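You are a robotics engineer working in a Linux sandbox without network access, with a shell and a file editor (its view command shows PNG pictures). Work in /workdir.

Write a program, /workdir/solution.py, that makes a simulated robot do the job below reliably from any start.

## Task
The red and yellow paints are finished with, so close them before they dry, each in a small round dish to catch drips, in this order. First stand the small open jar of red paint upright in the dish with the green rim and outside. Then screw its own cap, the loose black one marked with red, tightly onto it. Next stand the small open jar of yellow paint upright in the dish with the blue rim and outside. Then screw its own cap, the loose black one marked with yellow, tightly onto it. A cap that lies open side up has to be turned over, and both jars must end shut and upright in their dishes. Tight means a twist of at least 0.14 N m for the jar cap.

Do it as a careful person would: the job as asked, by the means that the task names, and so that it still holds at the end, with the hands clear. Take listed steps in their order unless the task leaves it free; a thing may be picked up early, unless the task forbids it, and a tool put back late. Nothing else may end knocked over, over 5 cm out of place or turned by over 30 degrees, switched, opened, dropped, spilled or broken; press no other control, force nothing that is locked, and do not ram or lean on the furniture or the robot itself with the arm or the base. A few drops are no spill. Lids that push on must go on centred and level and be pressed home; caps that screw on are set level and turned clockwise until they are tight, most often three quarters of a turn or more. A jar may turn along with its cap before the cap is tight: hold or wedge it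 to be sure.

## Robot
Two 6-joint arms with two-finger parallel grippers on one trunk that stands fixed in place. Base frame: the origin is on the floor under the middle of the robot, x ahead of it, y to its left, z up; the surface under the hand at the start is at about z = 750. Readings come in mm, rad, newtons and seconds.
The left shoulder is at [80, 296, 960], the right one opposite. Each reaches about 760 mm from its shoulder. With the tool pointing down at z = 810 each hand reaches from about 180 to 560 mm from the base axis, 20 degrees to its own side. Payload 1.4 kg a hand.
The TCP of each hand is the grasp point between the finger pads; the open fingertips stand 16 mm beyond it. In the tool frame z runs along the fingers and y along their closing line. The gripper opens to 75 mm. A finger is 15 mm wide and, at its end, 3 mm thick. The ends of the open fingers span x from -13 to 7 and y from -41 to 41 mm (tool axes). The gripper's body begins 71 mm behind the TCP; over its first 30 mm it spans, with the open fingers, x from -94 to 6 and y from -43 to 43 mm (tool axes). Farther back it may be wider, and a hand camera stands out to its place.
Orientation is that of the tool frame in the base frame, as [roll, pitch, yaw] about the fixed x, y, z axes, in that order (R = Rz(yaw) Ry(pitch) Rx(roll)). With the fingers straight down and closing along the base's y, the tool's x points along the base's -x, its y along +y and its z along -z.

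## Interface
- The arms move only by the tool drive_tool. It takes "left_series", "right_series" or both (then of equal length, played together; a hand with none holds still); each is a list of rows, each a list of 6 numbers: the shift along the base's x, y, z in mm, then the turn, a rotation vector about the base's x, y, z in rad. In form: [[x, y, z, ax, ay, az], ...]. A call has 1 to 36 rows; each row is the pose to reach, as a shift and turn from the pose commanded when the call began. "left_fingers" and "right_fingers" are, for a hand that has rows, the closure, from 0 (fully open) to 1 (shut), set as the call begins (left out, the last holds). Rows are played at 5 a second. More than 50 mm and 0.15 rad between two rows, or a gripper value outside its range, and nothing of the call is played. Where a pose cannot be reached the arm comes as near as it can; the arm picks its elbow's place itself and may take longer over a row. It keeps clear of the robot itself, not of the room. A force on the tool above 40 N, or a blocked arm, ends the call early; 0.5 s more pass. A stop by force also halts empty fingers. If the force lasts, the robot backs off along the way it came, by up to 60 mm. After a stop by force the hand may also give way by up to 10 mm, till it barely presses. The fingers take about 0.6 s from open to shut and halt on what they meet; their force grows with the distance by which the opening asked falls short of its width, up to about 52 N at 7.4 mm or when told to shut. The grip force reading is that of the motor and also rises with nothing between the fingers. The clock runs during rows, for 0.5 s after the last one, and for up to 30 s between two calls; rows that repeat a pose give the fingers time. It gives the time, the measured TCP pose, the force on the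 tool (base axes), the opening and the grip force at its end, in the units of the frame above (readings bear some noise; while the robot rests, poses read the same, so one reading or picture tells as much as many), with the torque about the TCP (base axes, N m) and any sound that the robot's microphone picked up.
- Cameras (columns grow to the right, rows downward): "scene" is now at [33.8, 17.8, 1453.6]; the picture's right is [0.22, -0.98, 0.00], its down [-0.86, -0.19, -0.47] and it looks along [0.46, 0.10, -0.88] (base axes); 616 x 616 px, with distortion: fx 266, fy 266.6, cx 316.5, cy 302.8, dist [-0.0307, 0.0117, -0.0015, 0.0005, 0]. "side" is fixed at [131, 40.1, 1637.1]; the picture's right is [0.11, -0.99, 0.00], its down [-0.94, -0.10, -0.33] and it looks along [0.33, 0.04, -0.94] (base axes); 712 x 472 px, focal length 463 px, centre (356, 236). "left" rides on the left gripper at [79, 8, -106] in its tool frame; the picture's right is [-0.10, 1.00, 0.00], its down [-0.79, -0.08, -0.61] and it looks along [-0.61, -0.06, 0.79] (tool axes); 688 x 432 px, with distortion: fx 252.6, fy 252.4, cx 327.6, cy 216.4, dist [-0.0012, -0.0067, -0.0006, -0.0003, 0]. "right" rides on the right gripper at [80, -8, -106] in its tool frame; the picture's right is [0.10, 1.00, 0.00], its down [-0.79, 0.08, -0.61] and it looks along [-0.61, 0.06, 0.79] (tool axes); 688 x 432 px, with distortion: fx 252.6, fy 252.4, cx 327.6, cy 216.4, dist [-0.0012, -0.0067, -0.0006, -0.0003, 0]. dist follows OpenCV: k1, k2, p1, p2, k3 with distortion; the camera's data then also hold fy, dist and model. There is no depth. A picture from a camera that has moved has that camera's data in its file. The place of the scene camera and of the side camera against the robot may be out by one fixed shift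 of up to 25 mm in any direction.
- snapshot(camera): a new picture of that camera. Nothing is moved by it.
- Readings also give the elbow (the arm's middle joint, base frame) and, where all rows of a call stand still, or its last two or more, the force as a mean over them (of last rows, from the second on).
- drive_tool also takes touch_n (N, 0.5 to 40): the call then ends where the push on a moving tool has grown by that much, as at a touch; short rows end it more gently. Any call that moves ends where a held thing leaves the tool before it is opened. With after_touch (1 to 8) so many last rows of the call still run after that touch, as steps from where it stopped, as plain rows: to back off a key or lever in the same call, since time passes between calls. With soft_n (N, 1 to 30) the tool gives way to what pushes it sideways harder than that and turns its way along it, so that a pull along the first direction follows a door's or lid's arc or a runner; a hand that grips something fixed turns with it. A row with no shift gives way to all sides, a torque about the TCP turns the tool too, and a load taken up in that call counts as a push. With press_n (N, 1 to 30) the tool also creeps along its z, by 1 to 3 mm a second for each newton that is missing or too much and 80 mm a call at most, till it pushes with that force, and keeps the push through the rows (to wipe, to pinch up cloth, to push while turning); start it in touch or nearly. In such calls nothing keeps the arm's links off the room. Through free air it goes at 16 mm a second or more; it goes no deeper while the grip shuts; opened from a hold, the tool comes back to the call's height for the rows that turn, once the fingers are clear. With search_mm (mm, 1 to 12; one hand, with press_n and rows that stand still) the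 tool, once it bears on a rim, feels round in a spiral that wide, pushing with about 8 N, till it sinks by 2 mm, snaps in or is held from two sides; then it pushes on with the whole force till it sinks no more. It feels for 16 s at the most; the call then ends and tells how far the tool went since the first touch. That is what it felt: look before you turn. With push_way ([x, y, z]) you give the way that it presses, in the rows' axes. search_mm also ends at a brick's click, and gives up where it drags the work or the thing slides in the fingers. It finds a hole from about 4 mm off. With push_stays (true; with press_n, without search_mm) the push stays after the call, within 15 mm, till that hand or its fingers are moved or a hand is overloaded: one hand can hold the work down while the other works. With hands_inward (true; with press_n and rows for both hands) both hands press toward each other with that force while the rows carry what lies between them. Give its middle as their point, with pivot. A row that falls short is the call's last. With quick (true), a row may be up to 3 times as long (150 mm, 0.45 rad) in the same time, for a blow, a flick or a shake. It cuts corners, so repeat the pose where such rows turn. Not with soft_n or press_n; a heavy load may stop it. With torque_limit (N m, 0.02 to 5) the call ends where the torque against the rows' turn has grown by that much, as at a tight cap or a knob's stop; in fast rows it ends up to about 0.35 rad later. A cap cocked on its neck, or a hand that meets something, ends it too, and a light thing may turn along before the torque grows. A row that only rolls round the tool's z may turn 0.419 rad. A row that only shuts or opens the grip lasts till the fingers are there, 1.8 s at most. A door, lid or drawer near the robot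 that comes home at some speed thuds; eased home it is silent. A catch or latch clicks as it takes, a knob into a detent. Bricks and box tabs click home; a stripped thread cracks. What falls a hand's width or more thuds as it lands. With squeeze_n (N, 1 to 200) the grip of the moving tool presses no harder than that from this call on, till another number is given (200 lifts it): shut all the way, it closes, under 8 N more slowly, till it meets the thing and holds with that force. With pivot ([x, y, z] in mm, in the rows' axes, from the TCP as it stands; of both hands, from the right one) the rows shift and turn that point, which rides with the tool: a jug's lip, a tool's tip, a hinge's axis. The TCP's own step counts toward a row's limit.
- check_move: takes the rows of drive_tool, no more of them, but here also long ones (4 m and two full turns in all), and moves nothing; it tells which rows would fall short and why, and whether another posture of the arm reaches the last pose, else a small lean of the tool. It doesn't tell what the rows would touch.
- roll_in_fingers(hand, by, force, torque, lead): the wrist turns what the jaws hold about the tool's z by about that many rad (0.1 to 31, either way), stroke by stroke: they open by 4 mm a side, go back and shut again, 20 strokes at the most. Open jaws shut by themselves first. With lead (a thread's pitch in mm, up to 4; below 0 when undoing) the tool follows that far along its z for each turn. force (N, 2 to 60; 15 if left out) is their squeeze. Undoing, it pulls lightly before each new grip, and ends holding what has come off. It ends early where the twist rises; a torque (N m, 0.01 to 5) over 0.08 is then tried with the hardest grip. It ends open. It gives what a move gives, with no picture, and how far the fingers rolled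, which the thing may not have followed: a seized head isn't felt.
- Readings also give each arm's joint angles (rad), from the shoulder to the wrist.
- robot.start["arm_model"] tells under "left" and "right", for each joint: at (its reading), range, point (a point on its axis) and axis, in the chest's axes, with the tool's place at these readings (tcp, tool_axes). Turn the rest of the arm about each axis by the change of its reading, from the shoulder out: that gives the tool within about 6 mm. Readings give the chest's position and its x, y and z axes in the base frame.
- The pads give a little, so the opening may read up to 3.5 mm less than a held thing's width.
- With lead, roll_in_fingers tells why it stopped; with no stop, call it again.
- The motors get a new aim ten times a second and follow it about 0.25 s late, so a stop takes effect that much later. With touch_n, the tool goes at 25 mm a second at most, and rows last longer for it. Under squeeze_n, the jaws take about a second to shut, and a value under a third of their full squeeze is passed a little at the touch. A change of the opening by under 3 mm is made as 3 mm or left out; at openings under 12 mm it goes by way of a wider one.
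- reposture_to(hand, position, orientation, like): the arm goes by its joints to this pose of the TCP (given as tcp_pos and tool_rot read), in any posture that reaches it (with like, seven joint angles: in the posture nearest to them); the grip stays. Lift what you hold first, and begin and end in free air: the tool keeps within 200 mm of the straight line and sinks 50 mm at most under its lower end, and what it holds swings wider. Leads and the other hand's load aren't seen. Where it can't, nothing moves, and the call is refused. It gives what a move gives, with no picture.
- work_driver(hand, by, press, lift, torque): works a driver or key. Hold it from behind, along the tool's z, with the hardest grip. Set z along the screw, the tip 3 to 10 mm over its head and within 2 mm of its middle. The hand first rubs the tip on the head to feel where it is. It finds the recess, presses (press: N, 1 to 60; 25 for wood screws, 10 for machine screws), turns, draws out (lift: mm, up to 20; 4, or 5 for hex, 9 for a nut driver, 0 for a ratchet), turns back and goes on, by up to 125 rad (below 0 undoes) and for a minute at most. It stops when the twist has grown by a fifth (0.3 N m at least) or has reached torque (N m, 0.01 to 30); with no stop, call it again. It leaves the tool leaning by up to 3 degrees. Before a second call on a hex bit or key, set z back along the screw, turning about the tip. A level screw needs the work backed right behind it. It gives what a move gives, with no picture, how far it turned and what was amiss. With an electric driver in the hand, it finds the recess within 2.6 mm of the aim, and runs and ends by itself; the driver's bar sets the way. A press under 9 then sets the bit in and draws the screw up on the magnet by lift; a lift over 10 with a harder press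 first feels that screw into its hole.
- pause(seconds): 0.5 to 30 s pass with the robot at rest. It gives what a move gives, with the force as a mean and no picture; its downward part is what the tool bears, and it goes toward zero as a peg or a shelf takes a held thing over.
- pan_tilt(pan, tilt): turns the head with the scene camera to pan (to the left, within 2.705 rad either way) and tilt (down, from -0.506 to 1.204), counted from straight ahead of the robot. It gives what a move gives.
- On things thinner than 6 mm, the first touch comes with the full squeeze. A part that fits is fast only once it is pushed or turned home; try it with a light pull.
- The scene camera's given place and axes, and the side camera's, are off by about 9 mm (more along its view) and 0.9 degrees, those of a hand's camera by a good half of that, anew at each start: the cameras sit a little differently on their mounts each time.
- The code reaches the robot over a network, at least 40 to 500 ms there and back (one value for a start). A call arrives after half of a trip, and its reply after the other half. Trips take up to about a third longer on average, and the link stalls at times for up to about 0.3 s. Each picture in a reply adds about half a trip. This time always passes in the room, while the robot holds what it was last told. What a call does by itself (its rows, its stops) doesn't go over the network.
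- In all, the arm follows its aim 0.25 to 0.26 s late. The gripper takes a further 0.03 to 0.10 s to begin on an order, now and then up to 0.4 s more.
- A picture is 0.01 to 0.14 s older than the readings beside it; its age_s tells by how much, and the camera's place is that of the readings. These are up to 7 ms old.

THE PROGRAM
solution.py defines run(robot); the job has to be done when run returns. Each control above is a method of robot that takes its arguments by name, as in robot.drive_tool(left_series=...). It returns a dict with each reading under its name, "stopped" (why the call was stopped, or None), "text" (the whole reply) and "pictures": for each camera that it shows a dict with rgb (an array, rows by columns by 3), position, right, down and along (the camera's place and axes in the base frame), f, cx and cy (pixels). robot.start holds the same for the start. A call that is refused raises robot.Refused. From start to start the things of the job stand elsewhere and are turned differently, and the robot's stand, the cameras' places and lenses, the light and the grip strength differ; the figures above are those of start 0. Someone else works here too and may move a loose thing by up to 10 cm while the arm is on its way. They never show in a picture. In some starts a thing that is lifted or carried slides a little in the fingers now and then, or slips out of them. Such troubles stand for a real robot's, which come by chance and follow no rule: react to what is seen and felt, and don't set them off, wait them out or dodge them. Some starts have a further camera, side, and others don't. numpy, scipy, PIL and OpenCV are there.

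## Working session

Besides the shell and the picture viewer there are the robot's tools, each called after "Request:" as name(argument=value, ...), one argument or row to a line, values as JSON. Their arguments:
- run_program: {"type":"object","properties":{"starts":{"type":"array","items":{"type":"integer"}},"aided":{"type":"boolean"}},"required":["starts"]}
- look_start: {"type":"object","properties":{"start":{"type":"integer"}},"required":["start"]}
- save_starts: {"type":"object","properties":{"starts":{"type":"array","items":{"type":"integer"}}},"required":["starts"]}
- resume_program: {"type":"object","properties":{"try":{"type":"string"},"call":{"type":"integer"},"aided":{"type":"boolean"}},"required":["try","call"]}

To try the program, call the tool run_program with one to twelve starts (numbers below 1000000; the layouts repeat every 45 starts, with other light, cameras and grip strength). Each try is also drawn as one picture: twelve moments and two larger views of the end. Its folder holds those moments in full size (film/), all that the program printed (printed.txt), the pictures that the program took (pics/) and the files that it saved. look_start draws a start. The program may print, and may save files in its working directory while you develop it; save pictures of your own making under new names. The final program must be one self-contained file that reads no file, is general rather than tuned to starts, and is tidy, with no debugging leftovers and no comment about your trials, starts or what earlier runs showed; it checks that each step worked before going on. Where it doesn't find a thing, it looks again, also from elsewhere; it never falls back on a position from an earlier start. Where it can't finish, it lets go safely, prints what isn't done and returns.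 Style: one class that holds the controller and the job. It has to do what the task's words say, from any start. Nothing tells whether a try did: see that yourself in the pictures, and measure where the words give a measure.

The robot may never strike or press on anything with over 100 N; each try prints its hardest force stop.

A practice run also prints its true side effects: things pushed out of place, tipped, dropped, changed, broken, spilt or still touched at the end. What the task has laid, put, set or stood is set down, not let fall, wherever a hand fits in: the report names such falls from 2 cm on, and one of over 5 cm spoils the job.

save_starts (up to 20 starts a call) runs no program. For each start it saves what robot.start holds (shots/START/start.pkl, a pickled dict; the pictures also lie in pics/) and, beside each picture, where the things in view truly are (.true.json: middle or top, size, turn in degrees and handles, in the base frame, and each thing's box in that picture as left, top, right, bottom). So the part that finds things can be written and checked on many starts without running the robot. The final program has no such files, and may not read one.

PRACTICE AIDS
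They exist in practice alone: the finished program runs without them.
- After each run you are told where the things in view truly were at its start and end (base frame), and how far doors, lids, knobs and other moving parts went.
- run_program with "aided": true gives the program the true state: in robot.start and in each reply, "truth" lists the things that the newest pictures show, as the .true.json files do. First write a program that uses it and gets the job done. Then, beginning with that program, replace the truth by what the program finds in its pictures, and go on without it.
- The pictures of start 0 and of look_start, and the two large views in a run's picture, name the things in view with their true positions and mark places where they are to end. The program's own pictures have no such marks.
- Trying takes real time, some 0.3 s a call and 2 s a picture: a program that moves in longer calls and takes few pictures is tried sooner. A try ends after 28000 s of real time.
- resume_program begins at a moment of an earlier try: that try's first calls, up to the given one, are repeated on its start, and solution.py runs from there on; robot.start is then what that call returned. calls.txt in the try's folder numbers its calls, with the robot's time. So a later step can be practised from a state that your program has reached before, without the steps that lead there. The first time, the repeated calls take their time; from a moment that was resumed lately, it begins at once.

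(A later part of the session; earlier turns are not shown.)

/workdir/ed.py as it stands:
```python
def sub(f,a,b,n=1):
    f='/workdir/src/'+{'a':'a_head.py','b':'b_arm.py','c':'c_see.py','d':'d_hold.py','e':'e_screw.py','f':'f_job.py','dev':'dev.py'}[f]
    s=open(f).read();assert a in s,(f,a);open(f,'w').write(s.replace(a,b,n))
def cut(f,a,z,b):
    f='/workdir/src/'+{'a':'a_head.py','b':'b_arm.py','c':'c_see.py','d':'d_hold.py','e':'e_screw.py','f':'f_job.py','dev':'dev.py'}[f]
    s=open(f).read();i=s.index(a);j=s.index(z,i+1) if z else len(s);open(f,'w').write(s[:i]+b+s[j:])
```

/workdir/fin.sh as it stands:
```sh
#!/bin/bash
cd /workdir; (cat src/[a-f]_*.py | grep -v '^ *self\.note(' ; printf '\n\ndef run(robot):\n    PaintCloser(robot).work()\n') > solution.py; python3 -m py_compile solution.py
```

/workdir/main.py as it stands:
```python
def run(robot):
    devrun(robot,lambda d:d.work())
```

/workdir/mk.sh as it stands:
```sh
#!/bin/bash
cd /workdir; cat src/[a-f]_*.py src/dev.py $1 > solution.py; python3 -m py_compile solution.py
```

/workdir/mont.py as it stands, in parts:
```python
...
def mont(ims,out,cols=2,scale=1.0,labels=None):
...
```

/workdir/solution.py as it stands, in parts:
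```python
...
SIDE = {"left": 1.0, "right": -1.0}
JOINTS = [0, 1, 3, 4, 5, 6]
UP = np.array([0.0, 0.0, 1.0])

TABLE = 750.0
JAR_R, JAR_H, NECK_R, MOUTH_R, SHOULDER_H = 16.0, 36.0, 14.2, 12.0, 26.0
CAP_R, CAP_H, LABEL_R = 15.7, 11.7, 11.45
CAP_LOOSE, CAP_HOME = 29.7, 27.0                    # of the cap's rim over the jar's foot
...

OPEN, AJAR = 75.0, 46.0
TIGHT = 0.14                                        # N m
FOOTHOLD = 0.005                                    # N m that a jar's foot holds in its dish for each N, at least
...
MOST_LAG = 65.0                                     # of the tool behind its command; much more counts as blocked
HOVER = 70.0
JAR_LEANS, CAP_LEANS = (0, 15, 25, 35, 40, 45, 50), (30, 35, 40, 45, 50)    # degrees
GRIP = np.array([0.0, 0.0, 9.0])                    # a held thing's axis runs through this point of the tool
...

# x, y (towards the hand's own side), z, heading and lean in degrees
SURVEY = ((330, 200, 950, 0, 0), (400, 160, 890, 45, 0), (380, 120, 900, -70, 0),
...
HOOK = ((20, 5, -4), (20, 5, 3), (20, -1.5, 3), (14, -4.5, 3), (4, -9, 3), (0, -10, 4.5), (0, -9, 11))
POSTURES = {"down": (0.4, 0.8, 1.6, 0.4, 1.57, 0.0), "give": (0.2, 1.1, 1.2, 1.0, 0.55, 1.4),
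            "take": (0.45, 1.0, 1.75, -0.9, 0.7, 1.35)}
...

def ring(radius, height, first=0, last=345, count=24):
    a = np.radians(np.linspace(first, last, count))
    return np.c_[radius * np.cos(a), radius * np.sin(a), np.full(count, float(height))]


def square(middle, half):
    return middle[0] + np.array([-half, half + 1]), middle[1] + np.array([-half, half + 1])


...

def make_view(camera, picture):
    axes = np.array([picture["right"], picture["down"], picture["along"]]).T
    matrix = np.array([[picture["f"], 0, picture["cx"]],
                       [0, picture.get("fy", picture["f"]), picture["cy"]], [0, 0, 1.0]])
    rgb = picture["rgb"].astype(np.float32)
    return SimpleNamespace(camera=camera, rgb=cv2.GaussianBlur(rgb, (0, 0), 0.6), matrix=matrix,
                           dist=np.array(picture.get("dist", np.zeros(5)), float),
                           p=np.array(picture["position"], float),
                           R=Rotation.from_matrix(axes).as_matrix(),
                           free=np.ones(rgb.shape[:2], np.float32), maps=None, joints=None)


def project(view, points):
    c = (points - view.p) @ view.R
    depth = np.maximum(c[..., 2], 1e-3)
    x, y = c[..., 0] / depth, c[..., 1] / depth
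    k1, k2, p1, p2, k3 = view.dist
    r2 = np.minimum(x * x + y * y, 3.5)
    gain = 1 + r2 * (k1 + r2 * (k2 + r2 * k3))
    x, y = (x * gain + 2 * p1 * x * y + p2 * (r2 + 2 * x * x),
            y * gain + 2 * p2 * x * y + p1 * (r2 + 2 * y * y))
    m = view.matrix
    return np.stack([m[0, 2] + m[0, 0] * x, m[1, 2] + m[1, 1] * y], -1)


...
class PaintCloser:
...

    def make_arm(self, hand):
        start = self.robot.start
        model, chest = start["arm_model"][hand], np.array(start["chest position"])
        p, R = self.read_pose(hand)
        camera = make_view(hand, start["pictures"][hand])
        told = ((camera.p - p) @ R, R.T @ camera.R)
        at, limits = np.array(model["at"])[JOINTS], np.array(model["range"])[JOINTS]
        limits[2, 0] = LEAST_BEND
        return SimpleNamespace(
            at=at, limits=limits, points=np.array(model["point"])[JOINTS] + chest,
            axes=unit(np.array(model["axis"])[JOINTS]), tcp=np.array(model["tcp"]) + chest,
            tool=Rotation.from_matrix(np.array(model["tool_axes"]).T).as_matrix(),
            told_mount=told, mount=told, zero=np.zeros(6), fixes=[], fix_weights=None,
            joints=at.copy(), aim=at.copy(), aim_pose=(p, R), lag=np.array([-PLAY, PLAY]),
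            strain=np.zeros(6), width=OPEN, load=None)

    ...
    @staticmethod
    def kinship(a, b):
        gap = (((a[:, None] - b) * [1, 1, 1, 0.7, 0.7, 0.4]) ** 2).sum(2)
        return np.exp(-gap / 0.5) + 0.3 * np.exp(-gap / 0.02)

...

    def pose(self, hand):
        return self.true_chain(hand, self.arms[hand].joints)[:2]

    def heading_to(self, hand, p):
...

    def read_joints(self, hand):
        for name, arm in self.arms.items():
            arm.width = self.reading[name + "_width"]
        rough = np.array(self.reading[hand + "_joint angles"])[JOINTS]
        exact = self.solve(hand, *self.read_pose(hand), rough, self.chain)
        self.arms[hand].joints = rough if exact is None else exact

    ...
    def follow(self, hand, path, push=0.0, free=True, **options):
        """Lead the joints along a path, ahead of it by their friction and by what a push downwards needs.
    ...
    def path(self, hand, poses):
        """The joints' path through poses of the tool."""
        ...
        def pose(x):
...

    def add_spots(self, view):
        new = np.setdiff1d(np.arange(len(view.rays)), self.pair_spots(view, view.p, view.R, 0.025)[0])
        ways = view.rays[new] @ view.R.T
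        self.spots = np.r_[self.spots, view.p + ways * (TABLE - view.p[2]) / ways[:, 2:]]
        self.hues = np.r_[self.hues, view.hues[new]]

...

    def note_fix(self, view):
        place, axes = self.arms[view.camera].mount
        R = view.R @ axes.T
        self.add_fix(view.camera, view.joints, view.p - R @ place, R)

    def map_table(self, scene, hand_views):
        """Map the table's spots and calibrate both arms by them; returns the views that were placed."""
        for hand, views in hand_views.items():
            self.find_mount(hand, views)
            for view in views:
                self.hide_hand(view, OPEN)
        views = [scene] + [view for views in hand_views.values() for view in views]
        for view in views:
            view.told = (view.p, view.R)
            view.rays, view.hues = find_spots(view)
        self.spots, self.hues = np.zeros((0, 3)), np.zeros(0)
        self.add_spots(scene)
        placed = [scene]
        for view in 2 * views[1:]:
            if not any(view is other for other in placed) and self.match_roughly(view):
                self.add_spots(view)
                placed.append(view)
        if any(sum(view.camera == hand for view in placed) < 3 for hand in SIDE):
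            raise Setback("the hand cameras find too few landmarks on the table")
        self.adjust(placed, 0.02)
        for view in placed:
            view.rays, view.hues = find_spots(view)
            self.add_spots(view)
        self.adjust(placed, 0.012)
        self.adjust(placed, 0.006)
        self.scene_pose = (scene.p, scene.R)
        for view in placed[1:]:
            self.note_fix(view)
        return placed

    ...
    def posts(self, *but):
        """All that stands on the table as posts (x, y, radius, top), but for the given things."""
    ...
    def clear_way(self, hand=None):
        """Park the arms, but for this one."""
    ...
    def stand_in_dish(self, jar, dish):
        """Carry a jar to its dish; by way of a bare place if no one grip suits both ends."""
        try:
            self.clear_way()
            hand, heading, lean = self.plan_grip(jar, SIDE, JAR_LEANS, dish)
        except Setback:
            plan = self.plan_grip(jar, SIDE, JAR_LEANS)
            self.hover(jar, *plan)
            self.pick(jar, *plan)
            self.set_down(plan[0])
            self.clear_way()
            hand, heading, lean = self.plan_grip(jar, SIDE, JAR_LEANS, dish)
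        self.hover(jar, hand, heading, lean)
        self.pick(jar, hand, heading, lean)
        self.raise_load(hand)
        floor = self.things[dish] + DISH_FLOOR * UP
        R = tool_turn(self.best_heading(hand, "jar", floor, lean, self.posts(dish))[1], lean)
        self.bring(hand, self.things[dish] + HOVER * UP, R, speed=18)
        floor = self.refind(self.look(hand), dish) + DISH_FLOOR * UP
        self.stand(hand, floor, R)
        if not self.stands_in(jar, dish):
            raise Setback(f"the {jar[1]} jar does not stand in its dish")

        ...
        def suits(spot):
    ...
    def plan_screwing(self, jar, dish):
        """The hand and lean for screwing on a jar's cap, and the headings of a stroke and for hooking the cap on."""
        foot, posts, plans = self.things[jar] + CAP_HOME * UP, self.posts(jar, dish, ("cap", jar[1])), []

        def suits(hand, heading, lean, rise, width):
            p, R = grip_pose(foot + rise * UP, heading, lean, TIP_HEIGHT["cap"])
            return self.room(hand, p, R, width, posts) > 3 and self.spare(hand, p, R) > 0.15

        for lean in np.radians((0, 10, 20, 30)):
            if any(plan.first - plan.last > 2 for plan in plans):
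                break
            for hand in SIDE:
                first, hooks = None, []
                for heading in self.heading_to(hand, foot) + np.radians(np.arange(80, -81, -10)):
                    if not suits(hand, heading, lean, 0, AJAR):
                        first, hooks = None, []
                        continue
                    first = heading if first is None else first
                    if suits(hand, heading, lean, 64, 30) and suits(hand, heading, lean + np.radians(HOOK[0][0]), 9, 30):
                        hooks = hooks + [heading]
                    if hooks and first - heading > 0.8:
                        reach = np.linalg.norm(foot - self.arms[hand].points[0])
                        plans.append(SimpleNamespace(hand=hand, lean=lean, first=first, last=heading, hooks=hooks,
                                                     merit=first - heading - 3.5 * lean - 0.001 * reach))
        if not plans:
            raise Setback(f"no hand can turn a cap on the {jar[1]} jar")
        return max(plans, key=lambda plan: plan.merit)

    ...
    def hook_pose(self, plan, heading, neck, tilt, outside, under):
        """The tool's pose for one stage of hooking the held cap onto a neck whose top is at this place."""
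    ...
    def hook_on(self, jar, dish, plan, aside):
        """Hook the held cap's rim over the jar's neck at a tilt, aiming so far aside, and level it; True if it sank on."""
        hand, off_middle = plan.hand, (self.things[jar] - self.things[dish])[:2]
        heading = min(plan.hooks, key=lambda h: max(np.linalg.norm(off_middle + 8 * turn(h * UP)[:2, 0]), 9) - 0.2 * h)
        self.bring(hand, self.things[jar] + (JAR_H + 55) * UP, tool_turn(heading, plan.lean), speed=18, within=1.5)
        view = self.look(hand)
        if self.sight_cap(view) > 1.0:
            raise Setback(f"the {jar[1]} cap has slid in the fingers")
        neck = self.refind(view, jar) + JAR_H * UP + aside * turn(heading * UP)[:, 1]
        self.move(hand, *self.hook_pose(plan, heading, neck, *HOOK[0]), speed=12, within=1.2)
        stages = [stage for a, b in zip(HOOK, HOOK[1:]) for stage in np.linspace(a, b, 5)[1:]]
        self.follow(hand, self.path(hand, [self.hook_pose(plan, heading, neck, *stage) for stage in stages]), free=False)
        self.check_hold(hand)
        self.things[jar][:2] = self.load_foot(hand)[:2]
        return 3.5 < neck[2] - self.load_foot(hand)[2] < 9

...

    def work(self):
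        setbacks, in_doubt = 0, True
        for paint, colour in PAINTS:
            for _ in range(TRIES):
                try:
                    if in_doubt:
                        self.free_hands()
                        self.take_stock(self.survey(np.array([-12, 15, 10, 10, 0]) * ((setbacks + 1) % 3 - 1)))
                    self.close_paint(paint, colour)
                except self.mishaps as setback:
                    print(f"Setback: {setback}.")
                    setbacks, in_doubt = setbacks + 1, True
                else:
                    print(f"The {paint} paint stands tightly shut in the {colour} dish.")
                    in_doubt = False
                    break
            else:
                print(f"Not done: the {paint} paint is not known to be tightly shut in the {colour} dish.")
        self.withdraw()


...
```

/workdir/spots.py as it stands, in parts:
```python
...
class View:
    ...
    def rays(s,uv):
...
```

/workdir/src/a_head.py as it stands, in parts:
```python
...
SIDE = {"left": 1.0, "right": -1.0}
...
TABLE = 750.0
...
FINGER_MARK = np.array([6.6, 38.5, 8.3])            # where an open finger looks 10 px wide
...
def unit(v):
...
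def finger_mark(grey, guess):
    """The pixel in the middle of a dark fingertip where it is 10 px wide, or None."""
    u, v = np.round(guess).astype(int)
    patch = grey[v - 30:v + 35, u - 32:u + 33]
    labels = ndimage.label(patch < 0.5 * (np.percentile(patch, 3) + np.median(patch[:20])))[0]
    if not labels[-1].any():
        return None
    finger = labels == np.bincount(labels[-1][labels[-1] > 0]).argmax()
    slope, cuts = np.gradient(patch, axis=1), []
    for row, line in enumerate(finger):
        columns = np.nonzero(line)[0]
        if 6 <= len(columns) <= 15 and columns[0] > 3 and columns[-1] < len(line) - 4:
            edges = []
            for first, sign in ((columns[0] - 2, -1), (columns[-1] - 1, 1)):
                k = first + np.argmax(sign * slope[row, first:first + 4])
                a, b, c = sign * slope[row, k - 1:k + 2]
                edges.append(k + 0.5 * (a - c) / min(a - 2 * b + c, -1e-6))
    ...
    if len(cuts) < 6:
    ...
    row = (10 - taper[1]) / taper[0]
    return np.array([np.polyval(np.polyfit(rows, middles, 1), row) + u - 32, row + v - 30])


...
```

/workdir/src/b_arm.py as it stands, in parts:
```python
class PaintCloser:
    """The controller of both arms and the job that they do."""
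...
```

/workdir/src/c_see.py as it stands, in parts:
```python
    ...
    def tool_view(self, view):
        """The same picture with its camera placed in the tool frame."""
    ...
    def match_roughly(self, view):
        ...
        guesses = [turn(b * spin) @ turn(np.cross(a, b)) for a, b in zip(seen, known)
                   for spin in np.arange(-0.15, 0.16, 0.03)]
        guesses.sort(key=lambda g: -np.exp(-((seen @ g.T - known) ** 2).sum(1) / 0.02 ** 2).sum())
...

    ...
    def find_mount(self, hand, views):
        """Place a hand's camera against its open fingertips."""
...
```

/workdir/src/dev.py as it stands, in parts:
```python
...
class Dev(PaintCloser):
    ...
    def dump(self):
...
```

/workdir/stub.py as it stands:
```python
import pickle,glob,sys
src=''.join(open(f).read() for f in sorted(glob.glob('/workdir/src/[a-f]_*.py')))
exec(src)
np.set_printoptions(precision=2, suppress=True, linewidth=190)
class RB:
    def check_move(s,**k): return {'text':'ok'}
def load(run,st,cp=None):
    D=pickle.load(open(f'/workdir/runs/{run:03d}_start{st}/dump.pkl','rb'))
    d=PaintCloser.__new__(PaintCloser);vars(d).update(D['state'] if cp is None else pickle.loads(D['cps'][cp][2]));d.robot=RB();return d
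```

```bash
cd /workdir && cat > x.py <<'E'
from ed import *
sub('a','JAR_R, JAR_H, NECK_R, MOUTH_R, SHOULDER_H = 16.0, 36.0, 14.2, 12.0, 26.0','JAR_R, JAR_H, NECK_R, MOUTH_R = 16.0, 36.0, 14.2, 12.0')
sub('a','''OPEN, AJAR = 75.0, 46.0
''','''OPEN, AJAR = 75.0, 46.0                             # openings of the fingers
''')
sub('a','''HOVER = 70.0
''','''HOVER = 70.0                                        # height for looking at things and for carrying them
''')
sub('a','''JOINTS = [0, 1, 3, 4, 5, 6]
''','''JOINTS = [0, 1, 3, 4, 5, 6]                         # of the seven readings, those that move
''')
sub('a','''# x, y (towards the hand's own side), z, heading and lean in degrees''','''# Stations of a hand: x, y (towards its own side), z, heading and lean in degrees''')
sub('a','''POSTURES = {''','''# Joint readings from which the search for a posture starts
POSTURES = {''')
sub('a','''def ring(radius, height, first=0, last=345, count=24):
''','''def ring(radius, height, first=0, last=345, count=24):
    """Points on a level arc about the origin, between two angles in degrees."""
''')
sub('a','''def square(middle, half):
''','''def square(middle, half):
    """The ranges of x and y about a place."""
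''')
sub('a','''def make_view(camera, picture):
''','''def make_view(camera, picture):
    """A picture with its lens, its camera's place p and axes R, and a mask of what the hand leaves free."""
''')
sub('a','''def project(view, points):
''','''def project(view, points):
    """The pixels at which a view shows these points."""
''')
sub('b','''    def make_arm(self, hand):
''','''    def make_arm(self, hand):
        """All that is known of an arm: its build, its calibration, its state and what it holds."""
''')
sub('b','''    def kinship(a, b):
''','''    def kinship(a, b):
        """How alike each of some postures is to each of some others."""
''')
sub('b','''    def read_joints(self, hand):
''','''    def read_joints(self, hand):
        """Take up the openings, and this arm's joints, made finer by the reading of its tool's pose."""
''')
sub('b','''    def pose(self, hand):
''','''    def pose(self, hand):
        """The tool's true place and axes."""
''')
sub('c','''    def add_spots(self, view):
''','''    def add_spots(self, view):
        """Make landmarks of the view's spots that are not yet known."""
''')
sub('c','''    def note_fix(self, view):
''','''    def learn_from(self, view):
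        """Correct an arm's model by a view of its camera that the landmarks have placed."""
''')
sub('c','self.note_fix(view)','self.learn_from(view)',2)
sub('d','''        try:
            self.clear_way()
            hand, heading, lean''','''        self.clear_way()
        try:
            hand, heading, lean''')
sub('e','''                    if suits(hand, heading, lean, 64, 30) and suits(hand, heading, lean + np.radians(HOOK[0][0]), 9, 30):''',
'''                    if suits(hand, heading, lean, 64, 30) and suits(hand, heading, lean + tilt, 9, 30):''')
sub('e','''        foot, posts, plans = self.things[jar] + CAP_HOME * UP, self.posts(jar, dish, ("cap", jar[1])), []
''','''        foot, posts = self.things[jar] + CAP_HOME * UP, self.posts(jar, dish, ("cap", jar[1]))
        tilt, plans = np.radians(HOOK[0][0]), []
''')
sub('e','''        """Hook the held cap's rim over the jar's neck at a tilt, aiming so far aside, and level it; True if it sank on."""''',
'''        """Hook the held cap's rim over the jar's neck, aiming so far aside, and level it; True if it sank on."""''')
sub('e','''        self.follow(hand, self.path(hand, [self.hook_pose(plan, heading, neck, *stage) for stage in stages]), free=False)''',
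'''        poses = [self.hook_pose(plan, heading, neck, *stage) for stage in stages]
        self.follow(hand, self.path(hand, poses), free=False)''')
sub('f','''    def work(self):
''','''    def work(self):
        """Close the paints in their order; after a setback, look everything over anew and go on from there."""
''')
E
./py x.py; ./fin.sh; awk 'length>120{print FILENAME":"FNR": "length}' solution.py; grep -n "note\|dev\|truth\|open(" solution.py; grep -n "#" solution.py | grep -v -- "-----" | cut -c1-140; cp solution.py final_a.py
```

```text
16:PAINTS = (("red", "green"), ("yellow", "blue"))     # paint and the colour of its dish
17:TRIES = 5                                           # for each paint
19:JOINTS = [0, 1, 3, 4, 5, 6]                         # of the seven readings, those that move
25:CAP_LOOSE, CAP_HOME = 29.7, 27.0                    # of the cap's rim over the jar's foot
29:TIP_HEIGHT = {"jar": 11.0, "cap": 2.0}              # of the fingertips over the foot of what they hold
31:OPEN, AJAR = 75.0, 46.0                             # openings of the fingers
32:TIGHT = 0.14                                        # N m
33:FOOTHOLD = 0.005                                    # N m that a jar's foot holds in its dish for each N, at least
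34:LIGHT_PUSH, HARD_PUSH = 15.0, 30.0                  # N on the cap, which keep the jar from turning along
35:MOST_LAG = 65.0                                     # of the tool behind its command; much more counts as blocked
36:HOVER = 70.0                                        # height for looking at things and for carrying them
37:JAR_LEANS, CAP_LEANS = (0, 15, 25, 35, 40, 45, 50), (30, 35, 40, 45, 50)    # degrees
38:GRIP = np.array([0.0, 0.0, 9.0])                    # a held thing's axis runs through this point of the tool
39:FINGER_MARK = np.array([6.6, 38.5, 8.3])            # where an open finger looks 10 px wide
40:LEAST_BEND = 0.54                                   # of an elbow; straighter, its friction reads as a large force
41:TRUNK_R = (140.0, 215.0)                            # from the robot's axis: never clear of it, always clear
42:PLAY = np.array([3.0, 14.0, 7.0, 5.0, 4.0, 4.0]) * 1e-3      # lag of each joint by friction
43:STIFFNESS = np.array([70.0, 65.0, 68.0, 9.5, 9.5, 9.0])       # N m a rad
44:STEP = np.array([1.2, 1.5, 2.0, 2.5, 2.5, 6.0]) * 1e-3        # least joint move worth asking for
46:# Stations of a hand: x, y (towards its own side), z, heading and lean in degrees
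50:# Hooking a cap onto the neck: its tilt in degrees, and how far the lowest point of its rim is outside of
51:# the neck and under the neck's top. The light jar is drawn along and so centres itself in the cap.
53:# Joint readings from which the search for a posture starts
385:        self.lift = 0.0             # how much higher the arms stand over the table than they are told to
387:        self.things = {}            # (kind, colour): the middle of its foot
```

Request:
run_program(
  starts=[20,21,22,23,24,25,26,27],
)

```text
start 20: the program ran to its end; ended at 835 s after 523 calls; force stops 0; side effects: none; picture: runs/057_start20/film.png
truly, at the start (base frame, mm): 
truly, at the end (base frame, mm): paint jar middle [318.0, 181.0, 776.0], turned -173.0 degrees; mixing dish middle [319.0, 177.0, 765.0], turned 121.0 degrees; paint jar middle [329.0, -86.0, 776.0], turned 11.0 degrees; mixing dish middle [325.0, -88.0, 765.0], turned -15.0 degrees; jar cap middle [318.0, 181.0, 791.0], turned 43.0 degrees; number block middle [495.0, 392.0, 767.0], turned -78.0 degrees; number block middle [499.0, 454.0, 767.0], turned -95.0 degrees; number block middle [499.0, 330.0, 767.0], turned -93.0 degrees; jar cap middle [329.0, -86.0, 791.0], turned 160.0 degrees; letter block middle [564.0, 398.0, 767.0], turned -99.0 degrees; letter block middle [560.0, 460.0, 767.0], turned -83.0 degrees; letter block middle [560.0, 336.0, 767.0], turned -86.0 degrees; fine brush middle [551.0, -335.0, 759.0], turned 0.0 degrees; crayon middle [530.0, 255.0, 754.0], turned 3.0 degrees; thick brush middle [551.0, -357.0, 761.0], turned 0.0 degrees; round brush middle [551.0, -313.0, 760.0], turned 0.0 degrees
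The red paint stands tightly shut in the green dish.
The yellow paint stands tightly shut in the blue dish.

start 21: the program ran to its end; ended at 891 s after 573 calls; force stops 0; side effects: none; picture: runs/057_start21/film.png
truly, at the start (base frame, mm): 
truly, at the end (base frame, mm): paint jar middle [340.0, 50.0, 776.0], turned -40.0 degrees; mixing dish middle [340.0, 44.0, 765.0], turned 25.0 degrees; paint jar middle [244.0, -148.0, 776.0], turned 90.0 degrees; mixing dish middle [248.0, -148.0, 765.0], turned 41.0 degrees; jar cap middle [244.0, -148.0, 791.0], turned 160.0 degrees; number block middle [499.0, 354.0, 767.0], turned -95.0 degrees; number block middle [495.0, 292.0, 767.0], turned -78.0 degrees; number block middle [499.0, 230.0, 767.0], turned -93.0 degrees; letter block middle [560.0, 360.0, 767.0], turned -83.0 degrees; fine brush middle [551.0, -435.0, 759.0], turned 0.0 degrees; round brush middle [551.0, -413.0, 760.0], turned 0.0 degrees; letter block middle [564.0, 298.0, 767.0], turned -99.0 degrees; jar cap middle [340.0, 50.0, 791.0], turned 14.0 degrees; thick brush middle [551.0, -457.0, 761.0], turned 0.0 degrees; jar cap middle [519.0, -176.0, 783.0], turned -55.0 degrees; letter block middle [560.0, 236.0, 767.0], turned -86.0 degrees
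The red paint stands tightly shut in the green dish.
The yellow paint stands tightly shut in the blue dish.

start 22: the program ran to its end; ended at 810 s after 498 calls; force stops 0; side effects: none; picture: runs/057_start22/film.png
truly, at the start (base frame, mm): 
truly, at the end (base frame, mm): paint jar middle [367.0, 92.0, 776.0], turned 28.0 degrees; mixing dish middle [369.0, 86.0, 765.0], turned -174.0 degrees; paint jar middle [291.0, -105.0, 776.0], turned 16.0 degrees; mixing dish middle [296.0, -101.0, 765.0], turned 171.0 degrees; number block middle [499.0, 404.0, 767.0], turned -95.0 degrees; number block middle [495.0, 342.0, 767.0], turned -78.0 degrees; jar cap middle [291.0, -105.0, 791.0], turned 156.0 degrees; number block middle [499.0, 280.0, 767.0], turned -93.0 degrees; jar cap middle [367.0, 92.0, 791.0], turned 27.0 degrees; letter block middle [560.0, 410.0, 767.0], turned -83.0 degrees; letter block middle [564.0, 348.0, 767.0], turned -99.0 degrees; letter block middle [560.0, 286.0, 767.0], turned -86.0 degrees; fine brush middle [551.0, -385.0, 759.0], turned 0.0 degrees; round brush middle [551.0, -363.0, 760.0], turned 0.0 degrees; thick brush middle [551.0, -407.0, 761.0], turned 0.0 degrees; crayon middle [530.0, 205.0, 754.0], turned 3.0 degrees
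The red paint stands tightly shut in the green dish.
The yellow paint stands tightly shut in the blue dish.

start 23: the program ran to its end; ended at 1174 s after 562 calls; force stops 0; side effects: none; picture: runs/057_start23/film.png
truly, at the start (base frame, mm): 
truly, at the end (base frame, mm): paint jar middle [397.0, 145.0, 776.0], turned 84.0 degrees; mixing dish middle [393.0, 140.0, 765.0], turned 91.0 degrees; paint jar middle [379.0, -107.0, 776.0], turned -88.0 degrees; mixing dish middle [382.0, -109.0, 765.0], turned 124.0 degrees; jar cap middle [397.0, 145.0, 791.0], turned 42.0 degrees; jar cap middle [379.0, -107.0, 791.0], turned 0.0 degrees; number block middle [545.0, 392.0, 767.0], turned -78.0 degrees; number block middle [549.0, 454.0, 767.0], turned -95.0 degrees; number block middle [549.0, 330.0, 767.0], turned -93.0 degrees; crayon middle [580.0, 255.0, 754.0], turned 3.0 degrees; letter block middle [614.0, 398.0, 767.0], turned -99.0 degrees; letter block middle [610.0, 336.0, 767.0], turned -86.0 degrees; fine brush middle [601.0, -335.0, 759.0], turned 0.0 degrees; letter block middle [610.0, 460.0, 767.0], turned -83.0 degrees; thick brush middle [601.0, -357.0, 761.0], turned 0.0 degrees; round brush middle [601.0, -313.0, 760.0], turned 0.0 degrees
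The red paint stands tightly shut in the green dish.
Setback: the blue dish is not where it was.
The yellow paint stands tightly shut in the blue dish.

start 24: the program ran to its end; ended at 799 s after 538 calls; force stops 0; side effects: none; picture: runs/057_start24/film.png
truly, at the start (base frame, mm): 
truly, at the end (base frame, mm): paint jar middle [272.0, 161.0, 776.0], turned 34.0 degrees; mixing dish middle [278.0, 154.0, 765.0], turned -93.0 degrees; paint jar middle [379.0, -120.0, 776.0], turned -2.0 degrees; mixing dish middle [383.0, -119.0, 765.0], turned 93.0 degrees; jar cap middle [272.0, 161.0, 791.0], turned 30.0 degrees; jar cap middle [379.0, -120.0, 791.0], turned 0.0 degrees; number block middle [499.0, 404.0, 767.0], turned -95.0 degrees; number block middle [495.0, 342.0, 767.0], turned -78.0 degrees; fine brush middle [551.0, -385.0, 759.0], turned 0.0 degrees; round brush middle [551.0, -363.0, 760.0], turned 0.0 degrees; number block middle [499.0, 280.0, 767.0], turned -93.0 degrees; thick brush middle [551.0, -407.0, 761.0], turned 0.0 degrees; brush rest middle [595.0, -385.0, 758.0], turned -90.0 degrees; letter block middle [560.0, 410.0, 767.0], turned -83.0 degrees; letter block middle [564.0, 348.0, 767.0], turned -99.0 degrees; jar cap middle [519.0, -126.0, 783.0], turned -55.0 degrees
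The red paint stands tightly shut in the green dish.
The yellow paint stands tightly shut in the blue dish.

start 25: the program ran to its end; ended at 827 s after 470 calls; force stops 0; side effects: none; picture: runs/057_start25/film.png
truly, at the start (base frame, mm): 
truly, at the end (base frame, mm): paint jar middle [347.0, 32.0, 776.0], turned -17.0 degrees; mixing dish middle [346.0, 24.0, 765.0], turned -123.0 degrees; paint jar middle [354.0, -174.0, 776.0], turned -5.0 degrees; mixing dish middle [357.0, -175.0, 765.0], turned -167.0 degrees; jar cap middle [354.0, -174.0, 791.0], turned 137.0 degrees; number block middle [499.0, 354.0, 767.0], turned -95.0 degrees; number block middle [495.0, 292.0, 767.0], turned -78.0 degrees; fine brush middle [551.0, -435.0, 759.0], turned 0.0 degrees; round brush middle [551.0, -413.0, 760.0], turned 0.0 degrees; number block middle [499.0, 230.0, 767.0], turned -93.0 degrees; thick brush middle [551.0, -457.0, 761.0], turned 0.0 degrees; jar cap middle [519.0, -176.0, 783.0], turned -55.0 degrees; letter block middle [560.0, 360.0, 767.0], turned -83.0 degrees; paint jar middle [519.0, -176.0, 768.0], turned -55.0 degrees; letter block middle [564.0, 298.0, 767.0], turned -99.0 degrees; brush rest middle [595.0, -435.0, 758.0], turned -90.0 degrees
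The red paint stands tightly shut in the green dish.
The yellow paint stands tightly shut in the blue dish.

start 26: the program ran to its end; ended at 584 s after 302 calls; force stops 0; side effects: none; picture: runs/057_start26/film.png
truly, at the start (base frame, mm): 
truly, at the end (base frame, mm): paint jar middle [537.0, -16.0, 768.0], turned -90.0 degrees; mixing dish middle [395.0, 77.0, 765.0], turned -94.0 degrees; paint jar middle [603.0, -15.0, 768.0], turned -90.0 degrees; mixing dish middle [251.0, -67.0, 765.0], turned -136.0 degrees; number block middle [495.0, 392.0, 767.0], turned -78.0 degrees; number block middle [499.0, 454.0, 767.0], turned -95.0 degrees; number block middle [499.0, 330.0, 767.0], turned -93.0 degrees; letter block middle [564.0, 398.0, 767.0], turned -99.0 degrees; letter block middle [560.0, 460.0, 767.0], turned -83.0 degrees; fine brush middle [551.0, -335.0, 759.0], turned 0.0 degrees; letter block middle [560.0, 336.0, 767.0], turned -86.0 degrees; thick brush middle [551.0, -357.0, 761.0], turned 0.0 degrees; crayon middle [530.0, 255.0, 754.0], turned 3.0 degrees; round brush middle [551.0, -313.0, 760.0], turned 0.0 degrees; crayon middle [536.0, 231.0, 754.0], turned -4.0 degrees; crayon middle [530.0, 207.0, 754.0], turned 2.0 degrees
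Setback: the left camera does not show its fingertips clearly.
Setback: the left camera does not show its fingertips clearly.
Setback: the left camera does not show its fingertips clearly.
Setback: the left camera does not show its fingertips clearly.
Setback: the left camera does not show its fingertips clearly.
Not done: the red paint is not known to be tightly shut in the green dish.
Setback: the left camera does not show its fingertips clearly.
Setback: the left camera does not show its fingertips clearly.
Setback: the left camera does not show its fingertips clearly.
Setback: the left camera does not show its fingertips clearly.
Setback: the left camera does not show its fingertips clearly.
Not done: the yellow paint is not known to be tightly shut in the blue dish.

start 27: the program ran to its end; ended at 878 s after 533 calls; force stops 0; side effects: none; picture: runs/057_start27/film.png
truly, at the start (base frame, mm): 
truly, at the end (base frame, mm): paint jar middle [311.0, 122.0, 776.0], turned 19.0 degrees; mixing dish middle [312.0, 118.0, 765.0], turned 117.0 degrees; paint jar middle [420.0, -98.0, 776.0], turned -3.0 degrees; mixing dish middle [421.0, -98.0, 765.0], turned -94.0 degrees; number block middle [499.0, 404.0, 767.0], turned -95.0 degrees; jar cap middle [311.0, 122.0, 791.0], turned 23.0 degrees; number block middle [495.0, 342.0, 767.0], turned -78.0 degrees; number block middle [499.0, 280.0, 767.0], turned -93.0 degrees; letter block middle [560.0, 410.0, 767.0], turned -83.0 degrees; fine brush middle [551.0, -385.0, 759.0], turned 0.0 degrees; letter block middle [564.0, 348.0, 767.0], turned -99.0 degrees; round brush middle [551.0, -363.0, 760.0], turned 0.0 degrees; thick brush middle [551.0, -407.0, 761.0], turned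 0.0 degrees; jar cap middle [420.0, -98.0, 791.0], turned -12.0 degrees; letter block middle [560.0, 286.0, 767.0], turned -86.0 degrees; crayon middle [530.0, 205.0, 754.0], turned 3.0 degrees
The red paint stands tightly shut in the green dish.
The yellow paint stands tightly shut in the blue dish.
```

```bash
cd /workdir && ls runs/057_start26/pics | head -30 | tr '\n' ' '; cat > x.py <<'E'
import glob,json,numpy as np,cv2
from PIL import Image
from mont import mont
F=sorted(glob.glob('runs/057_start26/pics/*_left.png'))[:7]
print(F)
ims=[np.array(Image.open(f).convert('RGB')) for f in F]
mont([i[::-1,::-1] for i in ims[:6]],'v/a.png',3,0.62,[f[-12:] for f in F[:6]])
E
./py x.py
```

```text
000_left.json 000_left.png 000_right.json 000_right.png 000_scene.json 000_scene.png 000_side.json 000_side.png 007_scene.json 007_scene.png 009_left.json 009_left.png 012_left.json 012_left.png 015_left.json 015_left.png 017_left.json 017_left.png 020_left.json 020_left.png 022_left.json 022_left.png 026_right.json 026_right.png 029_right.json 029_right.png 032_right.json 032_right.png 034_right.json 034_right.png ['runs/057_start26/pics/000_left.png', 'runs/057_start26/pics/009_left.png', 'runs/057_start26/pics/012_left.png', 'runs/057_start26/pics/015_left.png', 'runs/057_start26/pics/017_left.png', 'runs/057_start26/pics/020_left.png', 'runs/057_start26/pics/022_left.png']
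```

View /workdir/v/a.png

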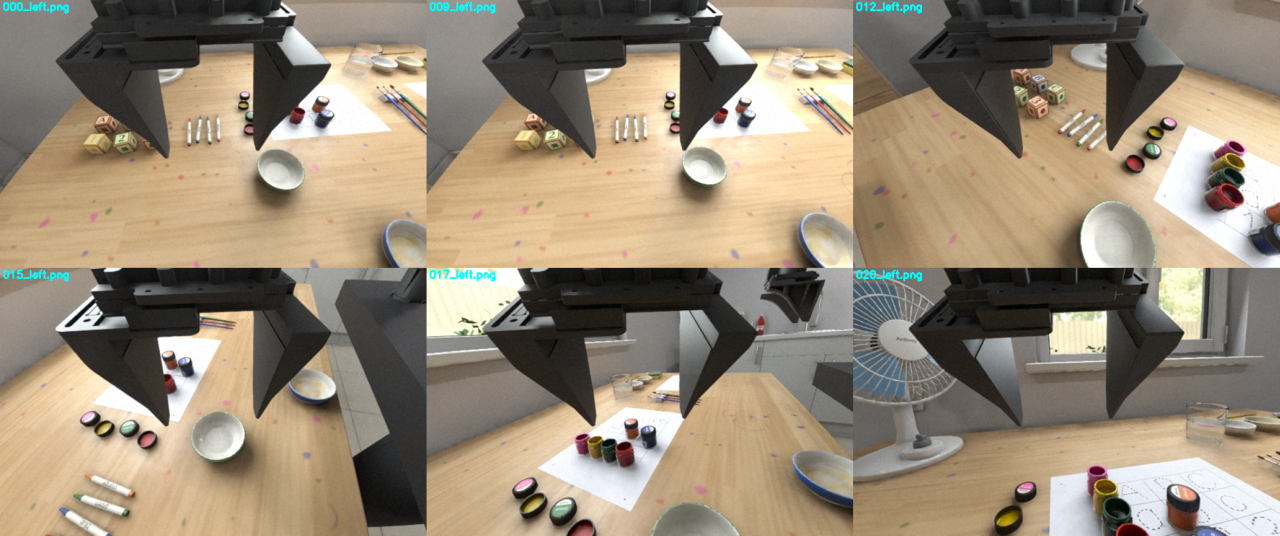

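```bash
cd /workdir && cat > fm.py <<'E'
import glob,json,sys
from stub import *
from PIL import Image
def views_of(d,hand,first=1,n=6):
    out=[]
    for f in sorted(glob.glob(f'{d}/pics/*_{hand}.png'),key=lambda f:int(f.split('/')[-1].split('_')[0]))[first:first+n]:
        j=json.load(open(f[:-3]+'json'));j['rgb']=np.array(Image.open(f).convert('RGB'));out.append(j)
    return out
E
cat runs/057_start26/pics/009_left.json | head -c 900; echo; cat runs/057_start26/pics/000_left.json | head -c 600; ls shots | tr '\n' ' '
```

```text
{"position": [250.4, 208.1, 1056.4], "right": [0.0967, 0.9953, -0.0084], "down": [0.792, -0.0719, 0.6062], "along": [0.6028, -0.0653, -0.7952], "f": 252.6, "cx": 327.6, "cy": 216.4, "fy": 252.4, "dist": [-0.0012, -0.0067, -0.0006, -0.0003, 0], "model": "radial", "age_s": 0.044}
{"position": [263.0, 203.0, 1048.8], "right": [0.0975, 0.9952, 0.0074], "down": [0.7918, -0.082, 0.6053], "along": [0.603, -0.0532, -0.796], "f": 252.6, "cx": 327.6, "cy": 216.4, "fy": 252.4, "dist": [-0.0012, -0.0067, -0.0006, -0.0003, 0], "model": "radial", "age_s": 0.037}0 1 10 11 12 13 14 15 16 17 18 19 2 3 4 5 6 7 8 9 
```

Request:
save_starts(
  starts=[26],
)

```text
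shots/26: start.pkl, 
```

```bash
cd /workdir && cat >> fm.py <<'E'
def controller(st):
    rb=RB();rb.start=pickle.load(open(f'shots/{st}/start.pkl','rb'));rb.Refused=KeyError
    return PaintCloser(rb)
E
cat > x.py <<'E'
from fm import *
from mont import mont
c=controller(26);hand='left'
V=[make_view(hand,j) for j in views_of('runs/057_start26',hand)]
own=c.tool_view(V[0]);marks=FINGER_MARK*np.array([[1,1,1],[1,-1,1]]);ims=[]
for level in (70,50,100):
    grey=np.percentile([v.rgb.mean(2) for v in V],level,axis=0)
    for g in project(own,marks):
        u,v=np.round(g).astype(int);patch=grey[v-30:v+35,u-32:u+33]
        thr=0.5*(np.percentile(patch,3)+np.median(patch[:20]))
        print(level,g,finger_mark(grey,g),'thr',round(thr))
        im=cv2.resize(np.dstack([np.clip(patch,0,255).astype(np.uint8)]*3),None,fx=3,fy=3,interpolation=cv2.INTER_NEAREST);ims.append(im)
        if level==70:
            labels=ndimage.label(patch<thr)[0];finger=labels==np.bincount(labels[-1][labels[-1]>0]).argmax()
            print([(r,int(l.sum())) for r,l in enumerate(finger) if 0<l.sum()<20])
mont(ims,'v/a.png',6,1,['']*6)
E
./py x.py
```

```text
70 [398.39 188.51] None thr 128
[(17, 2), (18, 6), (19, 8), (20, 9), (21, 10), (22, 11), (23, 12), (24, 13), (25, 15), (26, 16), (27, 16), (28, 16), (29, 16), (30, 16), (31, 16), (32, 17), (33, 17), (34, 17), (35, 17), (36, 17), (37, 17), (38, 16), (39, 16), (40, 16), (41, 16), (42, 16), (43, 16), (44, 16), (45, 16), (46, 16), (47, 15), (48, 15), (49, 15), (50, 15), (51, 15), (52, 15), (53, 15), (54, 14), (55, 14), (56, 14), (57, 14), (58, 14), (59, 14), (60, 14), (61, 14), (62, 14), (63, 13), (64, 13)]
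70 [256.07 200.02] [270.99 194.04] thr 108
[(19, 3), (20, 6), (21, 6), (22, 7), (23, 9), (24, 9), (25, 10), (26, 11), (27, 12), (28, 13), (29, 14), (30, 15), (31, 16), (32, 17), (33, 17), (34, 18), (35, 19)]
50 [398.39 188.51] None thr 117
50 [256.07 200.02] [270.95 194.1 ] thr 104
100 [398.39 188.51] None thr 163
100 [256.07 200.02] [270.98 194.11] thr 141
```

View /workdir/v/a.png

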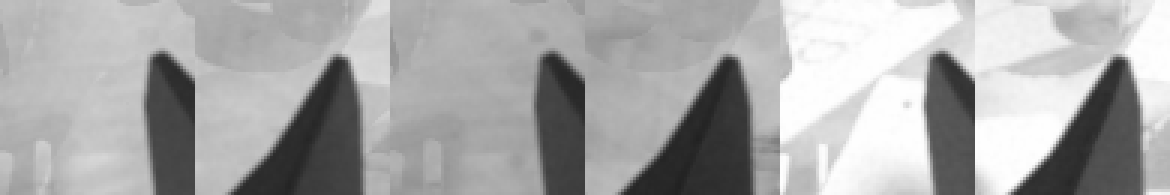

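```bash
cd /workdir && cat > x.py <<'E'
from ed import *
sub('a','''    patch = grey[v - 30:v + 35, u - 32:u + 33]
''','''    left, top = u - 60, v - 55
    patch = grey[top:v + 56, left:u + 61]
''')
sub('a','''np.median(patch[:20])))[0]''','''np.median(patch[:45])))[0]''')
sub('a','''row) + u - 32, row + v - 30])''','''row) + left, row + top])''')
E
./py x.py; cat > x.py <<'E'
from fm import *
import importlib.util
sp=importlib.util.spec_from_file_location('old','final_a.py');old=importlib.util.module_from_spec(sp);sp.loader.exec_module(old)
c=controller(26);marks=FINGER_MARK*np.array([[1,1,1],[1,-1,1]]);offs=[];sh=[]
for d in sorted(glob.glob('runs/05[2-57]_*')):
    for hand in SIDE:
        V=[make_view(hand,j) for j in views_of(d,hand)]
        own=c.tool_view(V[0]);res=[]
        for level in (70,50,100):
            grey=np.percentile([v.rgb.mean(2) for v in V],level,axis=0)
            for g in project(own,marks):
                a,b=finger_mark(grey,g),old.finger_mark(grey,g)
                res.append('X' if a is None else 'new' if b is None else '%.1f'%np.linalg.norm(a-b))
                if level==70 and a is not None: offs.append(a-g)
        if any(r!='0.0' for r in res): print(d,hand,res)
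        c.find_mount(hand,V);sh.append(c.arms[hand].mount[0]-own.p);c.arms[hand].mount=c.arms[hand].told_mount
offs=np.array(offs);print(len(offs),offs.mean(0),offs.std(0),np.abs(offs).max(0));sh=np.array(sh);print(sh.mean(0),sh.std(0),np.abs(sh).max(0))
E
./py x.py
```

```text
runs/053_start10 left ['0.0', '0.0', '0.0', '0.0', '0.0', '0.1']
runs/053_start10 right ['0.1', '0.0', '0.0', '0.0', 'X', '0.0']
runs/053_start13 right ['0.0', '0.0', '0.0', '0.0', 'X', '0.0']
runs/053_start15 right ['0.0', '0.0', '0.0', '0.0', '0.0', '0.1']
runs/054_start15 right ['0.0', '0.0', '0.0', '0.0', '0.1', '0.0']
runs/055_start2 right ['0.0', '0.0', '0.0', '0.0', 'new', '0.0']
runs/055_start53 left ['0.0', '0.0', '0.0', '0.0', '0.1', '0.0']
runs/055_start6 left ['0.0', '0.0', '0.0', '0.0', 'X', '0.0']
runs/055_start64 right ['0.0', '0.0', '0.0', '0.0', 'new', '0.0']
runs/057_start26 left ['new', '0.0', 'new', '0.0', 'new', '0.0']
runs/057_start27 right ['0.0', '0.0', '0.0', '0.0', '0.0', '0.1']
132 [ 2.23 -0.48] [7.23 5.43] [21.99 12.41]
[-0.01 -1.26 -0.42] [4.21 3.57 4.57] [11.72 10.04 10.21]
```

```bash
cd /workdir && cat > x.py <<'E'
from stub import *
rows=[]
for f in sorted(glob.glob('runs/05[2-5]_*/dump.pkl')):
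    D=pickle.load(open(f,'rb'));V=[SimpleNamespace(**d) for d in D['views'][:13]];s=V[0]
    # the scene camera's told frame against the fitted one
    out=[];placed=0
    for v in V[1:]:
        if np.allclose(v.p,v.told[0]): continue
        placed+=1
        ways=v.rays@v.R.T;P=v.p+ways*(TABLE-v.p[2])/ways[:,2:]
        w=(P-s.p)@s.R@s.told[1].T;Q=s.told[0]+w*(TABLE-s.told[0][2])/w[:,2:]
        a,b=v.rays@v.told[1].T,unit(Q-v.told[0])
        rot=Rotation.align_vectors(b,a)[0].as_rotvec();m=unit(b.mean(0))
        out.append((np.median(np.linalg.norm(a-b,axis=1)),abs(rot@m),len(v.rays)))
    out=np.array(out);print(f[5:-9],placed,'gap %.2f %.2f spin %.2f %.2f'%(np.median(out[:,0]),out[:,0].max(),np.median(out[:,1]),out[:,1].max()),'n',len(D['state']['spots']),'lift %.1f'%D['state']['lift'],'zero',np.degrees(max(np.abs(a.zero).max() for a in D['state']['arms'].values())).round(1))
E
./py x.py
```

```text
052_start19 12 gap 0.02 0.05 spin 0.03 0.04 n 59 lift 1.2 zero 1.9
052_start3 11 gap 0.05 0.07 spin 0.04 0.06 n 63 lift 0.5 zero 2.2
052_start8 12 gap 0.07 0.13 spin 0.02 0.04 n 60 lift 0.7 zero 2.7
052_start9 12 gap 0.05 0.09 spin 0.03 0.06 n 61 lift 0.7 zero 3.6
053_start0 12 gap 0.07 0.12 spin 0.07 0.11 n 64 lift 0.3 zero 6.0
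053_start10 12 gap 0.05 0.08 spin 0.02 0.06 n 66 lift 1.1 zero 3.6
053_start12 12 gap 0.08 0.09 spin 0.04 0.08 n 59 lift 0.7 zero 3.4
053_start13 12 gap 0.09 0.11 spin 0.03 0.06 n 55 lift 1.9 zero 4.9
053_start14 12 gap 0.03 0.05 spin 0.05 0.05 n 62 lift 1.5 zero 3.1
053_start16 12 gap 0.04 0.06 spin 0.04 0.05 n 58 lift 1.4 zero 3.2
053_start17 11 gap 0.09 0.18 spin 0.04 0.07 n 64 lift 1.8 zero 3.5
053_start4 12 gap 0.07 0.09 spin 0.08 0.12 n 59 lift 0.9 zero 6.0
053_start5 12 gap 0.05 0.08 spin 0.01 0.04 n 61 lift 0.7 zero 2.0
053_start6 12 gap 0.03 0.05 spin 0.04 0.05 n 65 lift 0.6 zero 2.2
053_start7 12 gap 0.03 0.06 spin 0.04 0.05 n 62 lift 1.1 zero 2.7
054_start15 11 gap 0.07 0.09 spin 0.02 0.03 n 59 lift 0.3 zero 1.7
055_start1 12 gap 0.06 0.10 spin 0.02 0.08 n 55 lift 0.8 zero 4.6
055_start11 12 gap 0.07 0.11 spin 0.04 0.06 n 56 lift 1.7 zero 1.7
055_start18 12 gap 0.06 0.09 spin 0.03 0.06 n 64 lift 0.8 zero 4.1
055_start2 12 gap 0.04 0.07 spin 0.01 0.02 n 60 lift 1.1 zero 1.9
055_start48 12 gap 0.06 0.07 spin 0.05 0.06 n 66 lift 2.2 zero 2.4
055_start53 12 gap 0.07 0.14 spin 0.04 0.06 n 59 lift 1.5 zero 2.9
055_start6 12 gap 0.03 0.05 spin 0.04 0.05 n 64 lift 0.9 zero 2.2
055_start64 12 gap 0.05 0.08 spin 0.02 0.05 n 57 lift 0.7 zero 2.5
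```

```bash
cd /workdir && cat > x.py <<'E'
from ed import *
sub('c','np.arange(-0.15, 0.16, 0.03)','np.arange(-0.21, 0.22, 0.03)')
E
./py x.py; ./mk.sh main.py; cat > endv.py <<'E'
# the program's last near views of both closed jars, for each start of a run
import sys,glob,numpy as np
from PIL import Image
from mont import mont
ims=[];L=[]
for d in sorted(glob.glob(f'runs/{int(sys.argv[1]):03d}_start*'),key=lambda d:int(d.split('start')[1])):
    for hand in ('left','right'):
        F=sorted(glob.glob(f'{d}/pics/*_{hand}.png'),key=lambda f:int(f.split('/')[-1].split('_')[0]))
        calls=[int(f.split('/')[-1].split('_')[0]) for f in F]
        # the last picture of the longest run of pictures of this hand alone
        other=[int(f.split('/')[-1].split('_')[0]) for f in glob.glob(f'{d}/pics/*.png') if hand not in f.split('/')[-1]]
        groups={}
        for f,c in zip(F,calls): groups.setdefault(sum(o<c for o in other),[]).append(f)
        g=max(groups.values(),key=len);f=g[min(len(g)-1,int(sys.argv[2]) if len(sys.argv)>2 else 999)]
        ims.append(np.array(Image.open(f).convert('RGB'))[::-1,::-1][170:400,230:490].copy());L.append(d.split('start')[1]+' '+f.split('/')[-1][:-4])
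mont(ims,'v/a.png',6,0.8,L)
E
./py endv.py 57
```

```text
(no output)
```

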